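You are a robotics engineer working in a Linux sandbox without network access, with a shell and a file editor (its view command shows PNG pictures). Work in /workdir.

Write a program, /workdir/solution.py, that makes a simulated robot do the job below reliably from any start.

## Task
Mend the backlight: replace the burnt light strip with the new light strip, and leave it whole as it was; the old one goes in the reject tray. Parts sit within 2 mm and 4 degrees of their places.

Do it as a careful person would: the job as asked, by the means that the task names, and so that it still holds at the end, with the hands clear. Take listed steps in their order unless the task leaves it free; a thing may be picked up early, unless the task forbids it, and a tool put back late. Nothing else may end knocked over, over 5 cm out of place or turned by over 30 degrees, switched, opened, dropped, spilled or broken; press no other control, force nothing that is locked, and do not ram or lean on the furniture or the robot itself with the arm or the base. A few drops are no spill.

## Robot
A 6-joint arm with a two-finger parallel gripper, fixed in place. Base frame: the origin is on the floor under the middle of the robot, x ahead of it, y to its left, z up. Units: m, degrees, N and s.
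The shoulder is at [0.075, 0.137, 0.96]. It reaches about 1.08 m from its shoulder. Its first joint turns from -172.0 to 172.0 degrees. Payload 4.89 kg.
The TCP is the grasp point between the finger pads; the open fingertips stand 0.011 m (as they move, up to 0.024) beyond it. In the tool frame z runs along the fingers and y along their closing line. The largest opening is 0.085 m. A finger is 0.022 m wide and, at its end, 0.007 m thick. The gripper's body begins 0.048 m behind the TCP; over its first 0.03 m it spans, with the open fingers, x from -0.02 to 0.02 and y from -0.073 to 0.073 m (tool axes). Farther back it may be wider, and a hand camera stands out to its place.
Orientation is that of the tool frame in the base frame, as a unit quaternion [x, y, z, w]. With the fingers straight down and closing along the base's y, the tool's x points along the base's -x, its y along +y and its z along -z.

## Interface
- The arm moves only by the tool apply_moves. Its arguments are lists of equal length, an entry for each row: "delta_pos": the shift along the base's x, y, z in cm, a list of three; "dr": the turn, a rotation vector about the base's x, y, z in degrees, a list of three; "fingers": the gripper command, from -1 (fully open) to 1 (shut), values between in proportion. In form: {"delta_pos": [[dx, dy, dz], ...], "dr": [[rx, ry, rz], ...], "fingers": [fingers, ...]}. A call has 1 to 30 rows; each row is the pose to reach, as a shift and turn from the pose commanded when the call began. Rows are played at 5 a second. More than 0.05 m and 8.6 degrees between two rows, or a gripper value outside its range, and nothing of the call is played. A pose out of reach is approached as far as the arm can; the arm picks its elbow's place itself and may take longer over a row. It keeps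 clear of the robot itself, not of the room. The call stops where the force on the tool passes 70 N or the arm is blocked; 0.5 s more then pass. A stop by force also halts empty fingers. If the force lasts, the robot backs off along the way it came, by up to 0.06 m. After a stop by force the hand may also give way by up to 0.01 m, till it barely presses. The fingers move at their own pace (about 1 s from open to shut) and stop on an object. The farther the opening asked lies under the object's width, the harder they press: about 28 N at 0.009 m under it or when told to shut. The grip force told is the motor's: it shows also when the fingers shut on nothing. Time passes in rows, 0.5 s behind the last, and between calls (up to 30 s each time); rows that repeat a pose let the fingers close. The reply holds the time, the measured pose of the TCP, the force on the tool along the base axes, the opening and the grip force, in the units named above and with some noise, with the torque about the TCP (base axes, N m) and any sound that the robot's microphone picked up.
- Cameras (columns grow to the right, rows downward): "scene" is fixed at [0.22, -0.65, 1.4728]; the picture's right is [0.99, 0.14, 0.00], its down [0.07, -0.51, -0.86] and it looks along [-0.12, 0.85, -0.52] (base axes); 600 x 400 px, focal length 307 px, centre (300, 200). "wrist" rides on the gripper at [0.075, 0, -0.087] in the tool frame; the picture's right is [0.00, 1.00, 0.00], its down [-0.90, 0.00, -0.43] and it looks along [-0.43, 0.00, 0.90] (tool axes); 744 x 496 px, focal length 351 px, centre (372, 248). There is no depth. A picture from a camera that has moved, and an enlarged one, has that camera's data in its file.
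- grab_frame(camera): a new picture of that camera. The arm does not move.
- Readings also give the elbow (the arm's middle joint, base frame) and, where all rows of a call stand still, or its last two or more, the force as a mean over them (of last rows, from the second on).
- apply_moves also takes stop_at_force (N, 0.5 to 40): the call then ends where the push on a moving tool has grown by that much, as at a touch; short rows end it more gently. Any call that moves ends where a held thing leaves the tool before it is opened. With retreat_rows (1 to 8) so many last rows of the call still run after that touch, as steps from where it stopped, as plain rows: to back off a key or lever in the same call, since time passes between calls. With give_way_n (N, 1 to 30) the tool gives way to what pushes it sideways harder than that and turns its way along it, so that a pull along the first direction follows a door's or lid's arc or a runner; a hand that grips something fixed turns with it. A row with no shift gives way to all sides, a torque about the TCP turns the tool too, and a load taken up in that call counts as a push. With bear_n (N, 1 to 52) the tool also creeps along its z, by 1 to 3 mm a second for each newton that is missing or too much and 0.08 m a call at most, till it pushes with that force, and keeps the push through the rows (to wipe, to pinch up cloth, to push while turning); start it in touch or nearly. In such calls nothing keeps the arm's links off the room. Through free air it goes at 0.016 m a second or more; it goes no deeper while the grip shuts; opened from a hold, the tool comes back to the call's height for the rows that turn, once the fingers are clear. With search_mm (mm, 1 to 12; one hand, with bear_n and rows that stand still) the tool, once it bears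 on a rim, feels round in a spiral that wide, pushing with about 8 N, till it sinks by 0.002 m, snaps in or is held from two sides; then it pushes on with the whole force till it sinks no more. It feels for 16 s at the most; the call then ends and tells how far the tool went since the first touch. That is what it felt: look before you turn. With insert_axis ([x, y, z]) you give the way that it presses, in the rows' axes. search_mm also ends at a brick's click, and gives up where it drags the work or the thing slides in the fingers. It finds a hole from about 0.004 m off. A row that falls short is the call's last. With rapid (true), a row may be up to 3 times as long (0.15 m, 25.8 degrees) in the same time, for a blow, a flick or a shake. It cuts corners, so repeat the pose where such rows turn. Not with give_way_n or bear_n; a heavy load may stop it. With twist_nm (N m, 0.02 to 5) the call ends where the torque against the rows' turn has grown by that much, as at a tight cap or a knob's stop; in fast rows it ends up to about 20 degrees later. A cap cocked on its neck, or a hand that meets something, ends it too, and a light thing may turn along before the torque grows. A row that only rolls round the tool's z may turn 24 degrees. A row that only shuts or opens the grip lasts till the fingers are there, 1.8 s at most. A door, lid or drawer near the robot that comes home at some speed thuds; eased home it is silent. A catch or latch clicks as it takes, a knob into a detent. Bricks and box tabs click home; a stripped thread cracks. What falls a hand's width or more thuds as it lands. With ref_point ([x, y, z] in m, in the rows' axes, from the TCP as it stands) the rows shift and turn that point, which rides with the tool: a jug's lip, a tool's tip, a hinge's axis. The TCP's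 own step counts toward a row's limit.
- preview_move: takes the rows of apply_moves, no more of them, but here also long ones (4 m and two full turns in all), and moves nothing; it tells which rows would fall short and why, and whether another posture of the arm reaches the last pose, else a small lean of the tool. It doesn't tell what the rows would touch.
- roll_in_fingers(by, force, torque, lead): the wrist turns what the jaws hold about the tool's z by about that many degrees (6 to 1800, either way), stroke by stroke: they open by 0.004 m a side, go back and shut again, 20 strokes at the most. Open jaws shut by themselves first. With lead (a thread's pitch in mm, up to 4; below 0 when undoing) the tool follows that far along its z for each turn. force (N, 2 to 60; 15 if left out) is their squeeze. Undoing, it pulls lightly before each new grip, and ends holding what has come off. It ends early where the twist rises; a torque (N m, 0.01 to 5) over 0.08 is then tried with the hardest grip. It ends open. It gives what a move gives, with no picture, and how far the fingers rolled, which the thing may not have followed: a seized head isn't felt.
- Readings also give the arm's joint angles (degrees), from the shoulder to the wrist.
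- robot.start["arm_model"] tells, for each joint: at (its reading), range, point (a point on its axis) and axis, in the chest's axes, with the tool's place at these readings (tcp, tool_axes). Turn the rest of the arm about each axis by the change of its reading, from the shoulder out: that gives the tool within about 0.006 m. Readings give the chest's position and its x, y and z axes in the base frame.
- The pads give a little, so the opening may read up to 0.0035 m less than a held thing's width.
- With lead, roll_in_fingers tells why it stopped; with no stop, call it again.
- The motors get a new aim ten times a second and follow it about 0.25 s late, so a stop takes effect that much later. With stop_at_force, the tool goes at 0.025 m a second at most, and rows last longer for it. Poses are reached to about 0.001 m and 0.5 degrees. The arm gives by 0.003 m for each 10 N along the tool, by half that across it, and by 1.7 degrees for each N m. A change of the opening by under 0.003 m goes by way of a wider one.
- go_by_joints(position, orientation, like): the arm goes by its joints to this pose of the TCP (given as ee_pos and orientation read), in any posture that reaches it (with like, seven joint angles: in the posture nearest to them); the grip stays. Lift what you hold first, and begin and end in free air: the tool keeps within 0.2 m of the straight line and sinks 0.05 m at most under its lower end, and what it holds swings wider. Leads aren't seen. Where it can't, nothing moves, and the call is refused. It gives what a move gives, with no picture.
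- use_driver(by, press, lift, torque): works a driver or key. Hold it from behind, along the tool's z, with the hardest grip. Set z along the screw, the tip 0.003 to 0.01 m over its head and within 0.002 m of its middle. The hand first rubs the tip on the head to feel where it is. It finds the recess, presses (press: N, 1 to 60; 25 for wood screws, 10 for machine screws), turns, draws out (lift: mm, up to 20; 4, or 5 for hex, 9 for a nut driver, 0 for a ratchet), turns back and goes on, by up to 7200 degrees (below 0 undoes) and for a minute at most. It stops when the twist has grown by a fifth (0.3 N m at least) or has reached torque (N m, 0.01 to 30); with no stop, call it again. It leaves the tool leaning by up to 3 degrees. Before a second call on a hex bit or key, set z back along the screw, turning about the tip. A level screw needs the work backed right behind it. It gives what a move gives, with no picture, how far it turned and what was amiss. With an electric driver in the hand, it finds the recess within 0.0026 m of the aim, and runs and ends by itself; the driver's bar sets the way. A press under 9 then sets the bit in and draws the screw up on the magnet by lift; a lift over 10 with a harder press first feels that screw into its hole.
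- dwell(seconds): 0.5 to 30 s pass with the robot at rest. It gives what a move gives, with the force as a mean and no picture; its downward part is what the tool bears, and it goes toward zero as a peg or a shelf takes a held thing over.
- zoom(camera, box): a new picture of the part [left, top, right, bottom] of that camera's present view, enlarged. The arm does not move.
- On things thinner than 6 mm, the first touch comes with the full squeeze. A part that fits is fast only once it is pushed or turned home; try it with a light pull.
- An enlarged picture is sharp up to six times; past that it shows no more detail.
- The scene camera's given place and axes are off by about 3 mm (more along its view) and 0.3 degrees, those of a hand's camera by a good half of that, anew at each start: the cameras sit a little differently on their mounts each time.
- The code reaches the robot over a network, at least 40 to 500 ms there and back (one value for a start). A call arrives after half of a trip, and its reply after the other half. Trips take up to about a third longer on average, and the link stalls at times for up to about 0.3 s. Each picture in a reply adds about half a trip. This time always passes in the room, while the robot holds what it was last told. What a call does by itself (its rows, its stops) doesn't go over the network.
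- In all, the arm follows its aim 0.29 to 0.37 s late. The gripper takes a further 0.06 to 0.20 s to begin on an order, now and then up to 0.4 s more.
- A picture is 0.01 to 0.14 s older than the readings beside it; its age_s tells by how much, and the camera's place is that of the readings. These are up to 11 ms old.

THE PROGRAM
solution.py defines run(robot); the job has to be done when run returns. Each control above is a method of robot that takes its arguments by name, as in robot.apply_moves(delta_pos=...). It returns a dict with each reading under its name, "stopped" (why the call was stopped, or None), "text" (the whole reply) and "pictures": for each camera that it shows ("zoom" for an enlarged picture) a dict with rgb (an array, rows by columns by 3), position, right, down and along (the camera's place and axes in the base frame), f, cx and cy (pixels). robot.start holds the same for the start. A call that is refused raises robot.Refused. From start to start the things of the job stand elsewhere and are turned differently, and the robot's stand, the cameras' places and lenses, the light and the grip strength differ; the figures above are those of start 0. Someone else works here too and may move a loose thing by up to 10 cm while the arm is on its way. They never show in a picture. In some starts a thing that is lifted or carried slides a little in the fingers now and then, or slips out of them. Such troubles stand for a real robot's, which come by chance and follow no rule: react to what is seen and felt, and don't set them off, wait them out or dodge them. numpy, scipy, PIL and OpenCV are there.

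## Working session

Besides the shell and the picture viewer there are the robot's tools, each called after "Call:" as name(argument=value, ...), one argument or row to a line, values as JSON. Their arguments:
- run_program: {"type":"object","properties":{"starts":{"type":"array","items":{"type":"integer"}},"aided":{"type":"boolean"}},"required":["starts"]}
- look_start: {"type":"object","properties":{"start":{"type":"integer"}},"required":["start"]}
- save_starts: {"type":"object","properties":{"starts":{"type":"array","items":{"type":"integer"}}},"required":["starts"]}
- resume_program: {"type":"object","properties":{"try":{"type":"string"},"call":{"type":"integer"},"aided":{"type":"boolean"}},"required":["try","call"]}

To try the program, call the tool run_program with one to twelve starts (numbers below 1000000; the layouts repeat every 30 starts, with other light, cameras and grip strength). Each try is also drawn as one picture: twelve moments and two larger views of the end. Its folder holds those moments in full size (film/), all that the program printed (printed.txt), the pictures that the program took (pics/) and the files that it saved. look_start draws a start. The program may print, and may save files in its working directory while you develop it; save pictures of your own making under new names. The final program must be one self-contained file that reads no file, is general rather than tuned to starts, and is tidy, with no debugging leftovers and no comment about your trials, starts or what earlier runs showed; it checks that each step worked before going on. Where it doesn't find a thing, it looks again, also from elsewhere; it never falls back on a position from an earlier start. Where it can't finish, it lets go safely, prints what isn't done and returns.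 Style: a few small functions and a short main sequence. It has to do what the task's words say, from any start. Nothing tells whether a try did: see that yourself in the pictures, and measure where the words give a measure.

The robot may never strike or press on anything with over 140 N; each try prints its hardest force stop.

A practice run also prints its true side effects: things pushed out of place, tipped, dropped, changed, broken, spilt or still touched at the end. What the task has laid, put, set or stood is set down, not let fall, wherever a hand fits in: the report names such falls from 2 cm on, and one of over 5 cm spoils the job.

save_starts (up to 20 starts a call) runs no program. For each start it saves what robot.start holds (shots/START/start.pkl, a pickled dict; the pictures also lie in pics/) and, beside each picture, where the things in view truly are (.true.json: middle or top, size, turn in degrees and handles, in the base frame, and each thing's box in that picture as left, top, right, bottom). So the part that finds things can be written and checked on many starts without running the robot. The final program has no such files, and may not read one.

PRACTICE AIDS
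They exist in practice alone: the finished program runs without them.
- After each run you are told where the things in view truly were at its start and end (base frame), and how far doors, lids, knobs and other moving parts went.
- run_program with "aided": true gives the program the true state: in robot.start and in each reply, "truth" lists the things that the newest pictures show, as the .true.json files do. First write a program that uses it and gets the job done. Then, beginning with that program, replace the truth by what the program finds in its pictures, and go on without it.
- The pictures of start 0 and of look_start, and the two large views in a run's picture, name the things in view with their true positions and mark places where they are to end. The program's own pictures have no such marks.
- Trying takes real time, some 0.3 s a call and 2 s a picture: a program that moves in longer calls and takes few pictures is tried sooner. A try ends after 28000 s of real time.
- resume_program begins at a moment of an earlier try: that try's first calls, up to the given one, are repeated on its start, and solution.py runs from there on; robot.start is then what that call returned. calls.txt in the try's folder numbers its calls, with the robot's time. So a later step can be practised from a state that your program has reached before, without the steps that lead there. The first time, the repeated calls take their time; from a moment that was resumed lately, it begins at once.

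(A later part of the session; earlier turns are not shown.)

View /tmp/a.png

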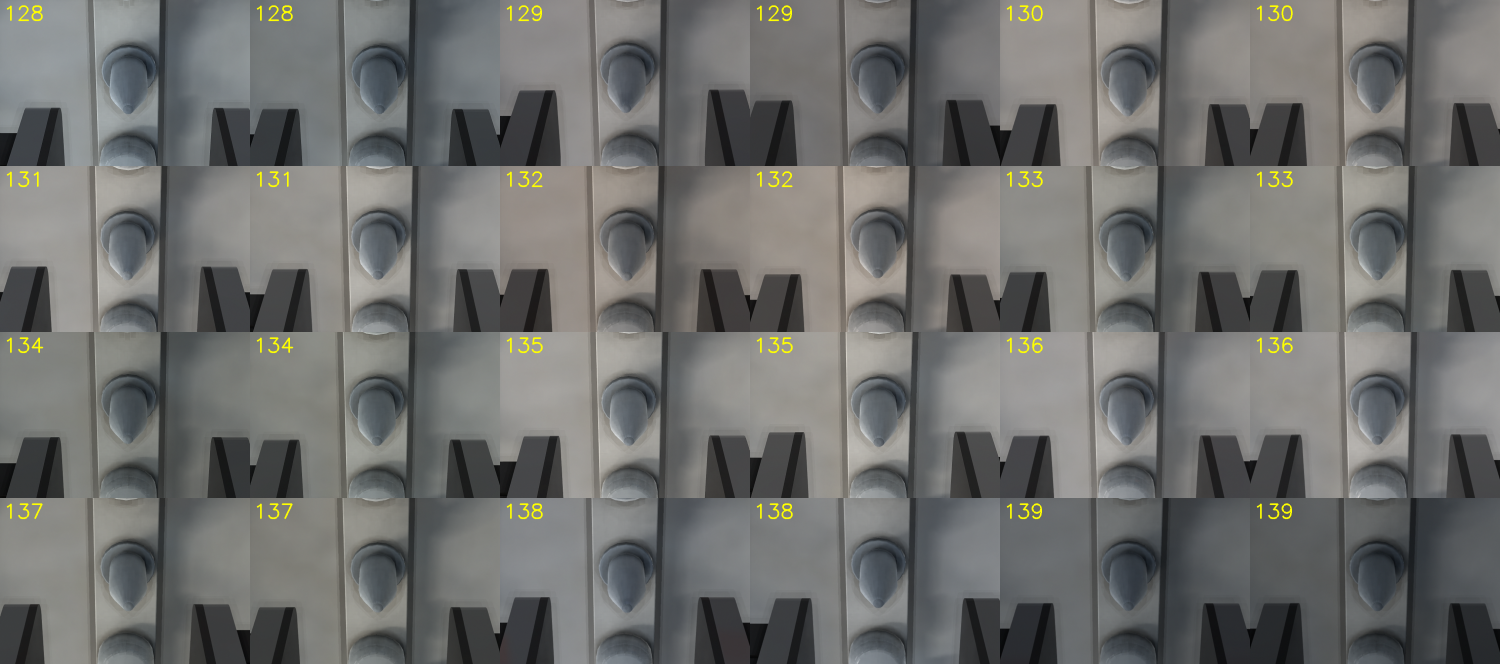

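View /workdir/runs/033_start139/film.png

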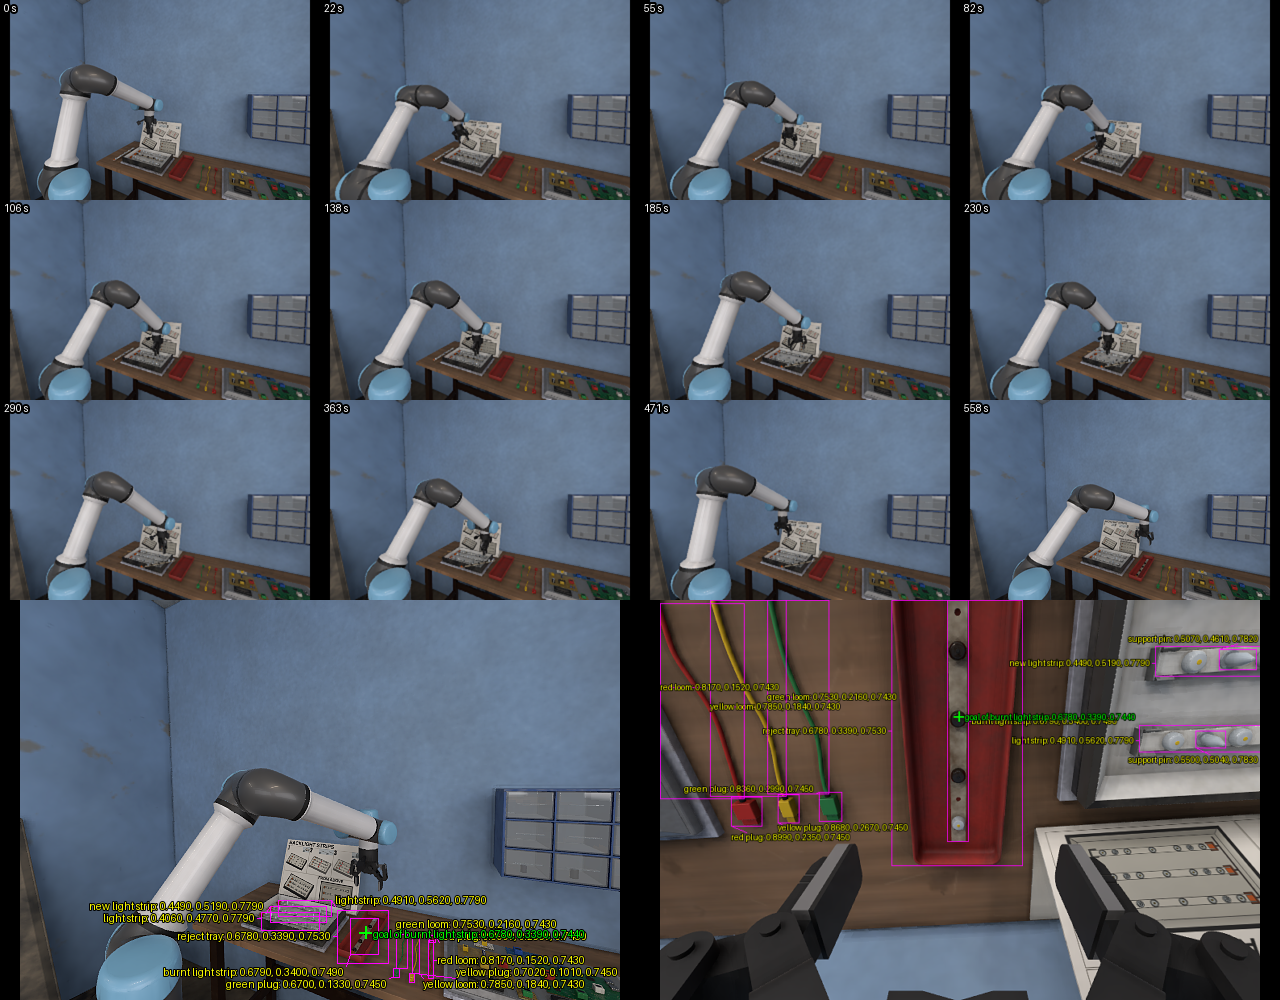

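Call:
run_program(
  starts=[140,141,142,143,144,145,146,147,148,149,150,151],
)

```text
start 140: the program ran to its end; ended at 469 s after 269 calls; force stops 0; side effects: none; picture: runs/034_start140/film.png
truly, at the start (base frame, m): light strip middle [0.548, 0.477, 0.779], turned -45.0 degrees; new light strip middle [0.41, 0.7, 0.757], turned 45.0 degrees; light strip middle [0.633, 0.562, 0.779], turned -45.0 degrees; support pin middle [0.49, 0.536, 0.783], turned -45.0 degrees; support pin middle [0.606, 0.419, 0.783], turned -45.0 degrees; support pin middle [0.532, 0.578, 0.783], turned -45.0 degrees; support pin middle [0.649, 0.461, 0.783], turned -45.0 degrees; support pin middle [0.575, 0.62, 0.783], turned -45.0 degrees; support pin middle [0.691, 0.504, 0.783], turned -45.0 degrees; burnt light strip middle [0.59, 0.52, 0.779], turned -45.0 degrees; reject tray top [0.816, 0.294, 0.744], turned -36.0 degrees; backlight panel middle [0.59, 0.52, 0.769], turned -45.0 degrees
truly, at the end (base frame, m): light strip middle [0.548, 0.477, 0.779], turned -45.0 degrees; new light strip middle [0.591, 0.519, 0.779], turned -45.0 degrees; light strip middle [0.633, 0.562, 0.779], turned -45.0 degrees; support pin middle [0.606, 0.419, 0.783], turned -45.0 degrees; support pin middle [0.649, 0.461, 0.782], turned -45.0 degrees; support pin middle [0.691, 0.504, 0.783], turned -45.0 degrees; burnt light strip middle [0.814, 0.297, 0.749], turned 54.0 degrees; reject tray top [0.816, 0.294, 0.744], turned -36.0 degrees; reject tray middle [0.816, 0.294, 0.753], turned -36.0 degrees; green loom middle [0.895, 0.215, 0.743]; green plug middle [0.977, 0.298, 0.745], turned -45.0 degrees; yellow loom middle [0.926, 0.184, 0.743]; yellow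 plug middle [1.009, 0.267, 0.745], turned -45.0 degrees; green plug middle [0.812, 0.133, 0.745], turned -45.0 degrees; red loom middle [0.958, 0.152, 0.743]; red plug middle [1.041, 0.235, 0.745], turned -45.0 degrees
The backlight is mended.

start 141: the program ran to its end; ended at 500 s after 287 calls; force stops 0; side effects: none; picture: runs/034_start141/film.png
truly, at the start (base frame, m): light strip middle [0.548, 0.477, 0.779], turned -45.0 degrees; new light strip middle [0.41, 0.7, 0.757], turned 45.0 degrees; light strip middle [0.633, 0.562, 0.779], turned -45.0 degrees; support pin middle [0.49, 0.536, 0.783], turned -45.0 degrees; support pin middle [0.606, 0.419, 0.783], turned -45.0 degrees; support pin middle [0.532, 0.578, 0.783], turned -45.0 degrees; support pin middle [0.649, 0.462, 0.783], turned -45.0 degrees; support pin middle [0.691, 0.504, 0.783], turned -45.0 degrees; burnt light strip middle [0.59, 0.52, 0.779], turned -45.0 degrees; reject tray top [0.831, 0.319, 0.744], turned -36.0 degrees; backlight panel middle [0.59, 0.52, 0.769], turned -45.0 degrees
truly, at the end (base frame, m): light strip middle [0.548, 0.477, 0.779], turned -45.0 degrees; new light strip middle [0.59, 0.52, 0.779], turned -45.0 degrees; light strip middle [0.633, 0.562, 0.779], turned -45.0 degrees; support pin middle [0.649, 0.462, 0.782], turned -45.0 degrees; support pin middle [0.691, 0.504, 0.783], turned -45.0 degrees; burnt light strip middle [0.832, 0.322, 0.749], turned 54.0 degrees; reject tray top [0.832, 0.319, 0.744], turned -36.0 degrees; reject tray middle [0.832, 0.319, 0.753], turned -36.0 degrees; green plug middle [0.977, 0.299, 0.745], turned -45.0 degrees; green loom middle [0.895, 0.216, 0.743]; yellow plug middle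 [1.009, 0.267, 0.745], turned -45.0 degrees; yellow loom middle [0.926, 0.184, 0.743]; red plug middle [1.041, 0.235, 0.745], turned -45.0 degrees; red loom middle [0.958, 0.152, 0.743]; backlight panel middle [0.59, 0.52, 0.769], turned -45.0 degrees; leaflet middle [0.75, 0.688, 0.883], turned -46.0 degrees
The backlight is mended.

start 142: the program ran to its end; ended at 504 s after 283 calls; force stops 0; side effects: none; picture: runs/034_start142/film.png
truly, at the start (base frame, m): light strip middle [0.442, 0.513, 0.779], turned -45.0 degrees; new light strip middle [0.304, 0.735, 0.757], turned 45.0 degrees; light strip middle [0.527, 0.598, 0.779], turned -45.0 degrees; support pin middle [0.383, 0.571, 0.783], turned -45.0 degrees; support pin middle [0.5, 0.454, 0.783], turned -45.0 degrees; support pin middle [0.426, 0.613, 0.783], turned -45.0 degrees; support pin middle [0.543, 0.497, 0.783], turned -45.0 degrees; support pin middle [0.468, 0.656, 0.783], turned -45.0 degrees; support pin middle [0.585, 0.539, 0.783], turned -45.0 degrees; burnt light strip middle [0.484, 0.555, 0.779], turned -45.0 degrees; reject tray top [0.701, 0.324, 0.744], turned -48.0 degrees; backlight panel middle [0.484, 0.555, 0.769], turned -45.0 degrees
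truly, at the end (base frame, m): light strip middle [0.442, 0.513, 0.779], turned -45.0 degrees; new light strip middle [0.485, 0.555, 0.779], turned -45.0 degrees; light strip middle [0.527, 0.598, 0.779], turned -45.0 degrees; support pin middle [0.543, 0.497, 0.782], turned -44.0 degrees; support pin middle [0.468, 0.656, 0.783], turned -45.0 degrees; support pin middle [0.585, 0.539, 0.783], turned -45.0 degrees; burnt light strip middle [0.702, 0.327, 0.749], turned 42.0 degrees; reject tray top [0.701, 0.324, 0.744], turned -48.0 degrees; reject tray middle [0.701, 0.324, 0.753], turned -48.0 degrees; green loom middle [0.789, 0.251, 0.743]; green plug middle [0.871, 0.334, 0.745], turned -45.0 degrees; yellow loom middle [0.82, 0.219, 0.743]; green plug middle [0.706, 0.168, 0.745], turned -45.0 degrees; yellow plug middle [0.903, 0.302, 0.745], turned -45.0 degrees; red loom middle [0.852, 0.188, 0.743]; yellow plug middle [0.737, 0.137, 0.745], turned -45.0 degrees
The backlight is mended.

start 143: the program ran to its end; ended at 450 s after 266 calls; force stops 0; side effects: none; picture: runs/034_start143/film.png
truly, at the start (base frame, m): light strip middle [0.583, 0.513, 0.779], turned -45.0 degrees; new light strip middle [0.445, 0.735, 0.757], turned 45.0 degrees; light strip middle [0.668, 0.598, 0.779], turned -45.0 degrees; support pin middle [0.525, 0.571, 0.783], turned -45.0 degrees; support pin middle [0.642, 0.454, 0.783], turned -45.0 degrees; support pin middle [0.567, 0.614, 0.783], turned -45.0 degrees; support pin middle [0.61, 0.656, 0.783], turned -45.0 degrees; burnt light strip middle [0.626, 0.555, 0.779], turned -45.0 degrees; reject tray top [0.843, 0.353, 0.744], turned -49.0 degrees
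truly, at the end (base frame, m): light strip middle [0.583, 0.513, 0.779], turned -45.0 degrees; new light strip middle [0.626, 0.555, 0.779], turned -45.0 degrees; light strip middle [0.668, 0.598, 0.779], turned -45.0 degrees; support pin middle [0.642, 0.455, 0.783], turned -45.0 degrees; support pin middle [0.684, 0.497, 0.782], turned -45.0 degrees; support pin middle [0.726, 0.539, 0.783], turned -45.0 degrees; burnt light strip middle [0.844, 0.355, 0.749], turned 41.0 degrees; reject tray top [0.843, 0.353, 0.744], turned -49.0 degrees; reject tray middle [0.843, 0.353, 0.753], turned -49.0 degrees; green loom middle [0.93, 0.251, 0.743]; green plug middle [1.013, 0.334, 0.745], turned -45.0 degrees; yellow loom middle [0.962, 0.219, 0.743]; yellow plug middle [1.044, 0.302, 0.745], turned -45.0 degrees; green plug middle [0.847, 0.168, 0.745], turned -45.0 degrees; red loom middle [0.993, 0.188, 0.743]; red plug middle [1.076, 0.27, 0.745], turned -45.0 degrees
The backlight is mended.

start 144: the program ran to its end; ended at 485 s after 274 calls; force stops 0; side effects: none; picture: runs/034_start144/film.png
truly, at the start (base frame, m): light strip middle [0.477, 0.336, 0.779], turned -45.0 degrees; new light strip middle [0.339, 0.559, 0.757], turned 45.0 degrees; light strip middle [0.562, 0.421, 0.779], turned -45.0 degrees; support pin middle [0.419, 0.394, 0.783], turned -45.0 degrees; support pin middle [0.536, 0.278, 0.783], turned -45.0 degrees; support pin middle [0.461, 0.437, 0.783], turned -45.0 degrees; support pin middle [0.504, 0.479, 0.783], turned -45.0 degrees; support pin middle [0.62, 0.363, 0.783], turned -45.0 degrees; burnt light strip middle [0.52, 0.378, 0.779], turned -45.0 degrees; reject tray top [0.789, 0.211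, 0.744], turned -34.0 degrees; backlight panel middle [0.52, 0.378, 0.769], turned -45.0 degrees; leaflet middle [0.675, 0.539, 0.883], turned -46.0 degrees
truly, at the end (base frame, m): light strip middle [0.477, 0.336, 0.779], turned -45.0 degrees; new light strip middle [0.52, 0.379, 0.779], turned -45.0 degrees; light strip middle [0.562, 0.421, 0.779], turned -45.0 degrees; support pin middle [0.578, 0.32, 0.782], turned -44.0 degrees; support pin middle [0.62, 0.363, 0.783], turned -45.0 degrees; burnt light strip middle [0.787, 0.212, 0.749], turned 56.0 degrees; reject tray top [0.789, 0.211, 0.744], turned -33.0 degrees; reject tray middle [0.789, 0.211, 0.753], turned -33.0 degrees; green plug middle [0.906, 0.157, 0.745], turned -45.0 degrees; green loom middle [0.824, 0.074, 0.743]; yellow plug middle [0.938, 0.125, 0.745], turned -45.0 degrees; yellow loom middle [0.856, 0.043, 0.743]; red plug middle [0.97, 0.094, 0.745], turned -45.0 degrees; red loom middle [0.887, 0.011, 0.743]; green plug middle [0.741, -0.008, 0.745], turned -45.0 degrees; yellow plug middle [0.773, -0.04, 0.745], turned -45.0 degrees
The backlight is mended.

start 145: the program ran to its end; ended at 483 s after 278 calls; force stops 0; side effects: none; picture: runs/034_start145/film.png
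truly, at the start (base frame, m): light strip middle [0.477, 0.619, 0.779], turned -45.0 degrees; new light strip middle [0.339, 0.842, 0.757], turned 45.0 degrees; light strip middle [0.562, 0.704, 0.779], turned -45.0 degrees; support pin middle [0.419, 0.677, 0.783], turned -45.0 degrees; support pin middle [0.536, 0.56, 0.783], turned -45.0 degrees; support pin middle [0.461, 0.72, 0.783], turned -45.0 degrees; support pin middle [0.578, 0.603, 0.783], turned -45.0 degrees; support pin middle [0.504, 0.762, 0.783], turned -45.0 degrees; support pin middle [0.62, 0.645, 0.783], turned -45.0 degrees; burnt light strip middle [0.52, 0.661, 0.779], turned -45.0 degrees; reject tray top [0.737, 0.437, 0.744], turned -59.0 degrees; backlight panel middle [0.52, 0.661, 0.769], turned -45.0 degrees
truly, at the end (base frame, m): light strip middle [0.478, 0.619, 0.779], turned -45.0 degrees; new light strip middle [0.519, 0.662, 0.779], turned -45.0 degrees; light strip middle [0.562, 0.704, 0.779], turned -45.0 degrees; support pin middle [0.578, 0.603, 0.782], turned -45.0 degrees; support pin middle [0.621, 0.646, 0.783], turned -45.0 degrees; burnt light strip middle [0.737, 0.44, 0.749], turned 31.0 degrees; reject tray top [0.737, 0.437, 0.744], turned -59.0 degrees; reject tray middle [0.737, 0.437, 0.753], turned -59.0 degrees; green loom middle [0.824, 0.357, 0.743]; green plug middle [0.906, 0.44, 0.745], turned -45.0 degrees; yellow loom middle [0.856, 0.325, 0.743]; green plug middle [0.741, 0.275, 0.745], turned -45.0 degrees; red loom middle [0.887, 0.294, 0.743]; yellow plug middle [0.773, 0.243, 0.745], turned -45.0 degrees; red plug middle [0.97, 0.376, 0.745], turned -45.0 degrees; red plug middle [0.805, 0.211, 0.745], turned -45.0 degrees
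The backlight is mended.

start 146: the program ran to its end; ended at 432 s after 266 calls; force stops 0; side effects: none; picture: runs/034_start146/film.png
truly, at the start (base frame, m): light strip middle [0.513, 0.371, 0.779], turned -45.0 degrees; new light strip middle [0.375, 0.594, 0.757], turned 45.0 degrees; light strip middle [0.598, 0.456, 0.779], turned -45.0 degrees; support pin middle [0.454, 0.43, 0.783], turned -45.0 degrees; support pin middle [0.571, 0.313, 0.783], turned -45.0 degrees; support pin middle [0.497, 0.472, 0.783], turned -45.0 degrees; support pin middle [0.613, 0.355, 0.783], turned -45.0 degrees; support pin middle [0.539, 0.514, 0.783], turned -45.0 degrees; support pin middle [0.656, 0.398, 0.783], turned -45.0 degrees; burnt light strip middle [0.555, 0.414, 0.779], turned -45.0 degrees; reject tray top [0.766, 0.233, 0.744], turned -44.0 degrees; backlight panel middle [0.555, 0.414, 0.769], turned -45.0 degrees; reject tray middle [0.766, 0.233, 0.753], turned -44.0 degrees; green plug middle [0.776, 0.027, 0.745], turned -45.0 degrees; green loom middle [0.859, 0.109, 0.743]
truly, at the end (base frame, m): light strip middle [0.513, 0.371, 0.779], turned -45.0 degrees; new light strip middle [0.555, 0.414, 0.779], turned -45.0 degrees; light strip middle [0.598, 0.456, 0.779], turned -45.0 degrees; support pin middle [0.571, 0.313, 0.783], turned -45.0 degrees; support pin middle [0.613, 0.355, 0.782], turned -45.0 degrees; support pin middle [0.656, 0.398, 0.783], turned -45.0 degrees; burnt light strip middle [0.766, 0.235, 0.749], turned 46.0 degrees; reject tray top [0.766, 0.233, 0.744], turned -44.0 degrees; reject tray middle [0.766, 0.233, 0.753], turned -44.0 degrees; green loom middle [0.859, 0.109, 0.743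]; green plug middle [0.942, 0.192, 0.745], turned -45.0 degrees; yellow loom middle [0.891, 0.078, 0.743]; yellow plug middle [0.974, 0.161, 0.745], turned -45.0 degrees; red loom middle [0.923, 0.046, 0.743]; red plug middle [1.006, 0.129, 0.745], turned -45.0 degrees; backlight panel middle [0.555, 0.414, 0.769], turned -45.0 degrees
The backlight is mended.

start 147: the program ran to its end; ended at 534 s after 274 calls; force stops 0; side effects: none; picture: runs/034_start147/film.png
truly, at the start (base frame, m): light strip middle [0.477, 0.477, 0.779], turned -45.0 degrees; new light strip middle [0.339, 0.7, 0.757], turned 45.0 degrees; light strip middle [0.562, 0.562, 0.779], turned -45.0 degrees; support pin middle [0.419, 0.536, 0.783], turned -45.0 degrees; support pin middle [0.536, 0.419, 0.783], turned -45.0 degrees; support pin middle [0.461, 0.578, 0.783], turned -45.0 degrees; support pin middle [0.578, 0.461, 0.783], turned -45.0 degrees; support pin middle [0.504, 0.62, 0.783], turned -45.0 degrees; support pin middle [0.62, 0.504, 0.783], turned -45.0 degrees; burnt light strip middle [0.52, 0.52, 0.779], turned -45.0 degrees; reject tray top [0.749, 0.308, 0.744], turned -59.0 degrees
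truly, at the end (base frame, m): light strip middle [0.477, 0.477, 0.779], turned -45.0 degrees; new light strip middle [0.519, 0.52, 0.779], turned -45.0 degrees; light strip middle [0.562, 0.562, 0.779], turned -45.0 degrees; support pin middle [0.578, 0.461, 0.782], turned -45.0 degrees; support pin middle [0.62, 0.504, 0.783], turned -45.0 degrees; burnt light strip middle [0.747, 0.31, 0.749], turned 30.0 degrees; reject tray top [0.749, 0.308, 0.744], turned -59.0 degrees; reject tray middle [0.749, 0.308, 0.753], turned -59.0 degrees; green loom middle [0.824, 0.215, 0.743]; green plug middle [0.907, 0.298, 0.745], turned -45.0 degrees; yellow loom middle [0.856, 0.184, 0.743]; yellow plug middle [0.938, 0.267, 0.745], turned -45.0 degrees; green plug middle [0.741, 0.133, 0.745], turned -45.0 degrees; red loom middle [0.887, 0.152, 0.743]; red plug middle [0.97, 0.235, 0.745], turned -45.0 degrees; yellow plug middle [0.773, 0.101, 0.745], turned -45.0 degrees
The backlight is mended.

start 148: the program ran to its end; ended at 577 s after 272 calls; force stops 0; side effects: none; picture: runs/034_start148/film.png
truly, at the start (base frame, m): light strip middle [0.513, 0.513, 0.779], turned -45.0 degrees; new light strip middle [0.375, 0.735, 0.757], turned 45.0 degrees; light strip middle [0.598, 0.598, 0.779], turned -45.0 degrees; burnt light strip middle [0.555, 0.555, 0.779], turned -45.0 degrees; reject tray top [0.779, 0.342, 0.744], turned -36.0 degrees; green plug middle [0.776, 0.168, 0.745], turned -45.0 degrees; yellow plug middle [0.808, 0.136, 0.745], turned -45.0 degrees; red plug middle [0.84, 0.105, 0.745], turned -45.0 degrees; reject tray middle [0.779, 0.342, 0.753], turned -36.0 degrees; green loom middle [0.859, 0.251, 0.743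]; yellow loom middle [0.891, 0.219, 0.743]
truly, at the end (base frame, m): light strip middle [0.513, 0.513, 0.779], turned -45.0 degrees; new light strip middle [0.556, 0.555, 0.779], turned -45.0 degrees; light strip middle [0.598, 0.598, 0.779], turned -45.0 degrees; support pin middle [0.571, 0.454, 0.783], turned -45.0 degrees; support pin middle [0.613, 0.497, 0.782], turned -44.0 degrees; support pin middle [0.656, 0.539, 0.783], turned -45.0 degrees; burnt light strip middle [0.777, 0.344, 0.749], turned 53.0 degrees; reject tray top [0.779, 0.342, 0.744], turned -36.0 degrees; reject tray middle [0.779, 0.342, 0.753], turned -36.0 degrees; green loom middle [0.859, 0.251, 0.743]; green plug middle [0.942, 0.334, 0.745], turned -45.0 degrees; yellow loom middle [0.891, 0.219, 0.743]; yellow plug middle [0.974, 0.302, 0.745], turned -45.0 degrees; green plug middle [0.776, 0.168, 0.745], turned -45.0 degrees; red loom middle [0.923, 0.187, 0.743]; yellow plug middle [0.808, 0.136, 0.745], turned -45.0 degrees
The backlight is mended.

start 149: the program ran to its end; ended at 502 s after 264 calls; force stops 0; side effects: none; picture: runs/034_start149/film.png
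truly, at the start (base frame, m): light strip middle [0.583, 0.513, 0.779], turned -45.0 degrees; new light strip middle [0.445, 0.735, 0.757], turned 45.0 degrees; light strip middle [0.668, 0.598, 0.779], turned -45.0 degrees; support pin middle [0.525, 0.571, 0.783], turned -45.0 degrees; support pin middle [0.642, 0.454, 0.783], turned -45.0 degrees; support pin middle [0.567, 0.613, 0.783], turned -45.0 degrees; support pin middle [0.684, 0.497, 0.783], turned -45.0 degrees; support pin middle [0.61, 0.656, 0.783], turned -45.0 degrees; support pin middle [0.727, 0.539, 0.783], turned -45.0 degrees; burnt light strip middle [0.626, 0.555, 0.779], turned -45.0 degrees; reject tray top [0.834, 0.335, 0.744], turned -53.0 degrees; backlight panel middle [0.626, 0.555, 0.769], turned -45.0 degrees
truly, at the end (base frame, m): light strip middle [0.583, 0.513, 0.779], turned -45.0 degrees; new light strip middle [0.625, 0.555, 0.779], turned -45.0 degrees; light strip middle [0.668, 0.597, 0.779], turned -45.0 degrees; support pin middle [0.642, 0.454, 0.783], turned -45.0 degrees; support pin middle [0.684, 0.497, 0.782], turned -45.0 degrees; support pin middle [0.726, 0.539, 0.783], turned -45.0 degrees; burnt light strip middle [0.833, 0.336, 0.749], turned 37.0 degrees; reject tray top [0.834, 0.335, 0.744], turned -53.0 degrees; reject tray middle [0.834, 0.335, 0.753], turned -53.0 degrees; green loom middle [0.93, 0.251, 0.743]; green plug middle [1.013, 0.334, 0.745], turned -45.0 degrees; yellow loom middle [0.962, 0.219, 0.743]; green plug middle [0.847, 0.168, 0.745], turned -45.0 degrees; yellow plug middle [1.044, 0.302, 0.745], turned -45.0 degrees; yellow plug middle [0.879, 0.136, 0.745], turned -45.0 degrees; red loom middle [0.993, 0.187, 0.743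]
The backlight is mended.

start 150: the program ran to its end; ended at 505 s after 268 calls; force stops 0; side effects: none; picture: runs/034_start150/film.png
truly, at the start (base frame, m): light strip middle [0.477, 0.548, 0.779], turned -45.0 degrees; new light strip middle [0.339, 0.771, 0.757], turned 45.0 degrees; light strip middle [0.562, 0.633, 0.779], turned -45.0 degrees; support pin middle [0.419, 0.606, 0.783], turned -45.0 degrees; support pin middle [0.536, 0.49, 0.783], turned -45.0 degrees; support pin middle [0.461, 0.649, 0.783], turned -45.0 degrees; support pin middle [0.578, 0.532, 0.783], turned -45.0 degrees; support pin middle [0.504, 0.691, 0.783], turned -45.0 degrees; support pin middle [0.62, 0.575, 0.783], turned -45.0 degrees; burnt light strip middle [0.52, 0.591, 0.779], turned -45.0 degrees; reject tray top [0.753, 0.399, 0.744], turned -44.0 degrees
truly, at the end (base frame, m): light strip middle [0.477, 0.548, 0.779], turned -45.0 degrees; new light strip middle [0.519, 0.59, 0.779], turned -45.0 degrees; light strip middle [0.562, 0.633, 0.779], turned -45.0 degrees; support pin middle [0.578, 0.532, 0.782], turned -45.0 degrees; support pin middle [0.62, 0.575, 0.783], turned -45.0 degrees; burnt light strip middle [0.754, 0.401, 0.749], turned 46.0 degrees; reject tray top [0.754, 0.399, 0.744], turned -44.0 degrees; reject tray middle [0.754, 0.399, 0.753], turned -44.0 degrees; green plug middle [0.906, 0.369, 0.745], turned -45.0 degrees; green loom middle [0.824, 0.286, 0.743]; yellow plug middle [0.938, 0.337, 0.745], turned -45.0 degrees; yellow loom middle [0.856, 0.255, 0.743]; red plug middle [0.97, 0.306, 0.745], turned -45.0 degrees; red loom middle [0.887, 0.223, 0.743]; backlight panel middle [0.519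, 0.59, 0.769], turned -45.0 degrees; leaflet middle [0.677, 0.757, 0.883], turned -45.0 degrees
The backlight is mended.

start 151: the program ran to its end; ended at 464 s after 278 calls; force stops 0; side effects: none; picture: runs/034_start151/film.png
truly, at the start (base frame, m): light strip middle [0.513, 0.513, 0.779], turned -45.0 degrees; new light strip middle [0.375, 0.735, 0.757], turned 45.0 degrees; light strip middle [0.597, 0.598, 0.779], turned -45.0 degrees; support pin middle [0.454, 0.571, 0.783], turned -45.0 degrees; support pin middle [0.571, 0.454, 0.783], turned -45.0 degrees; support pin middle [0.497, 0.614, 0.783], turned -45.0 degrees; support pin middle [0.613, 0.497, 0.783], turned -45.0 degrees; support pin middle [0.539, 0.656, 0.783], turned -45.0 degrees; support pin middle [0.656, 0.539, 0.783], turned -45.0 degrees; burnt light strip middle [0.555, 0.555, 0.779], turned -45.0 degrees; reject tray top [0.784, 0.35, 0.744], turned -42.0 degrees; backlight panel middle [0.555, 0.555, 0.769], turned -45.0 degrees
truly, at the end (base frame, m): light strip middle [0.513, 0.513, 0.779], turned -45.0 degrees; new light strip middle [0.556, 0.555, 0.779], turned -45.0 degrees; light strip middle [0.598, 0.598, 0.779], turned -45.0 degrees; support pin middle [0.613, 0.497, 0.782], turned -44.0 degrees; support pin middle [0.656, 0.539, 0.783], turned -45.0 degrees; burnt light strip middle [0.782, 0.353, 0.749], turned 47.0 degrees; reject tray top [0.784, 0.35, 0.744], turned -42.0 degrees; reject tray middle [0.784, 0.35, 0.753], turned -42.0 degrees; green loom middle [0.859, 0.251, 0.743]; green plug middle [0.942, 0.334, 0.745], turned -45.0 degrees; yellow loom middle [0.891, 0.219, 0.743]; yellow plug middle [0.974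, 0.302, 0.745], turned -45.0 degrees; red loom middle [0.923, 0.188, 0.743]; red plug middle [1.005, 0.27, 0.745], turned -45.0 degrees; red plug middle [0.84, 0.105, 0.745], turned -45.0 degrees; backlight panel middle [0.555, 0.555, 0.769], turned -45.0 degrees
The backlight is mended.
```

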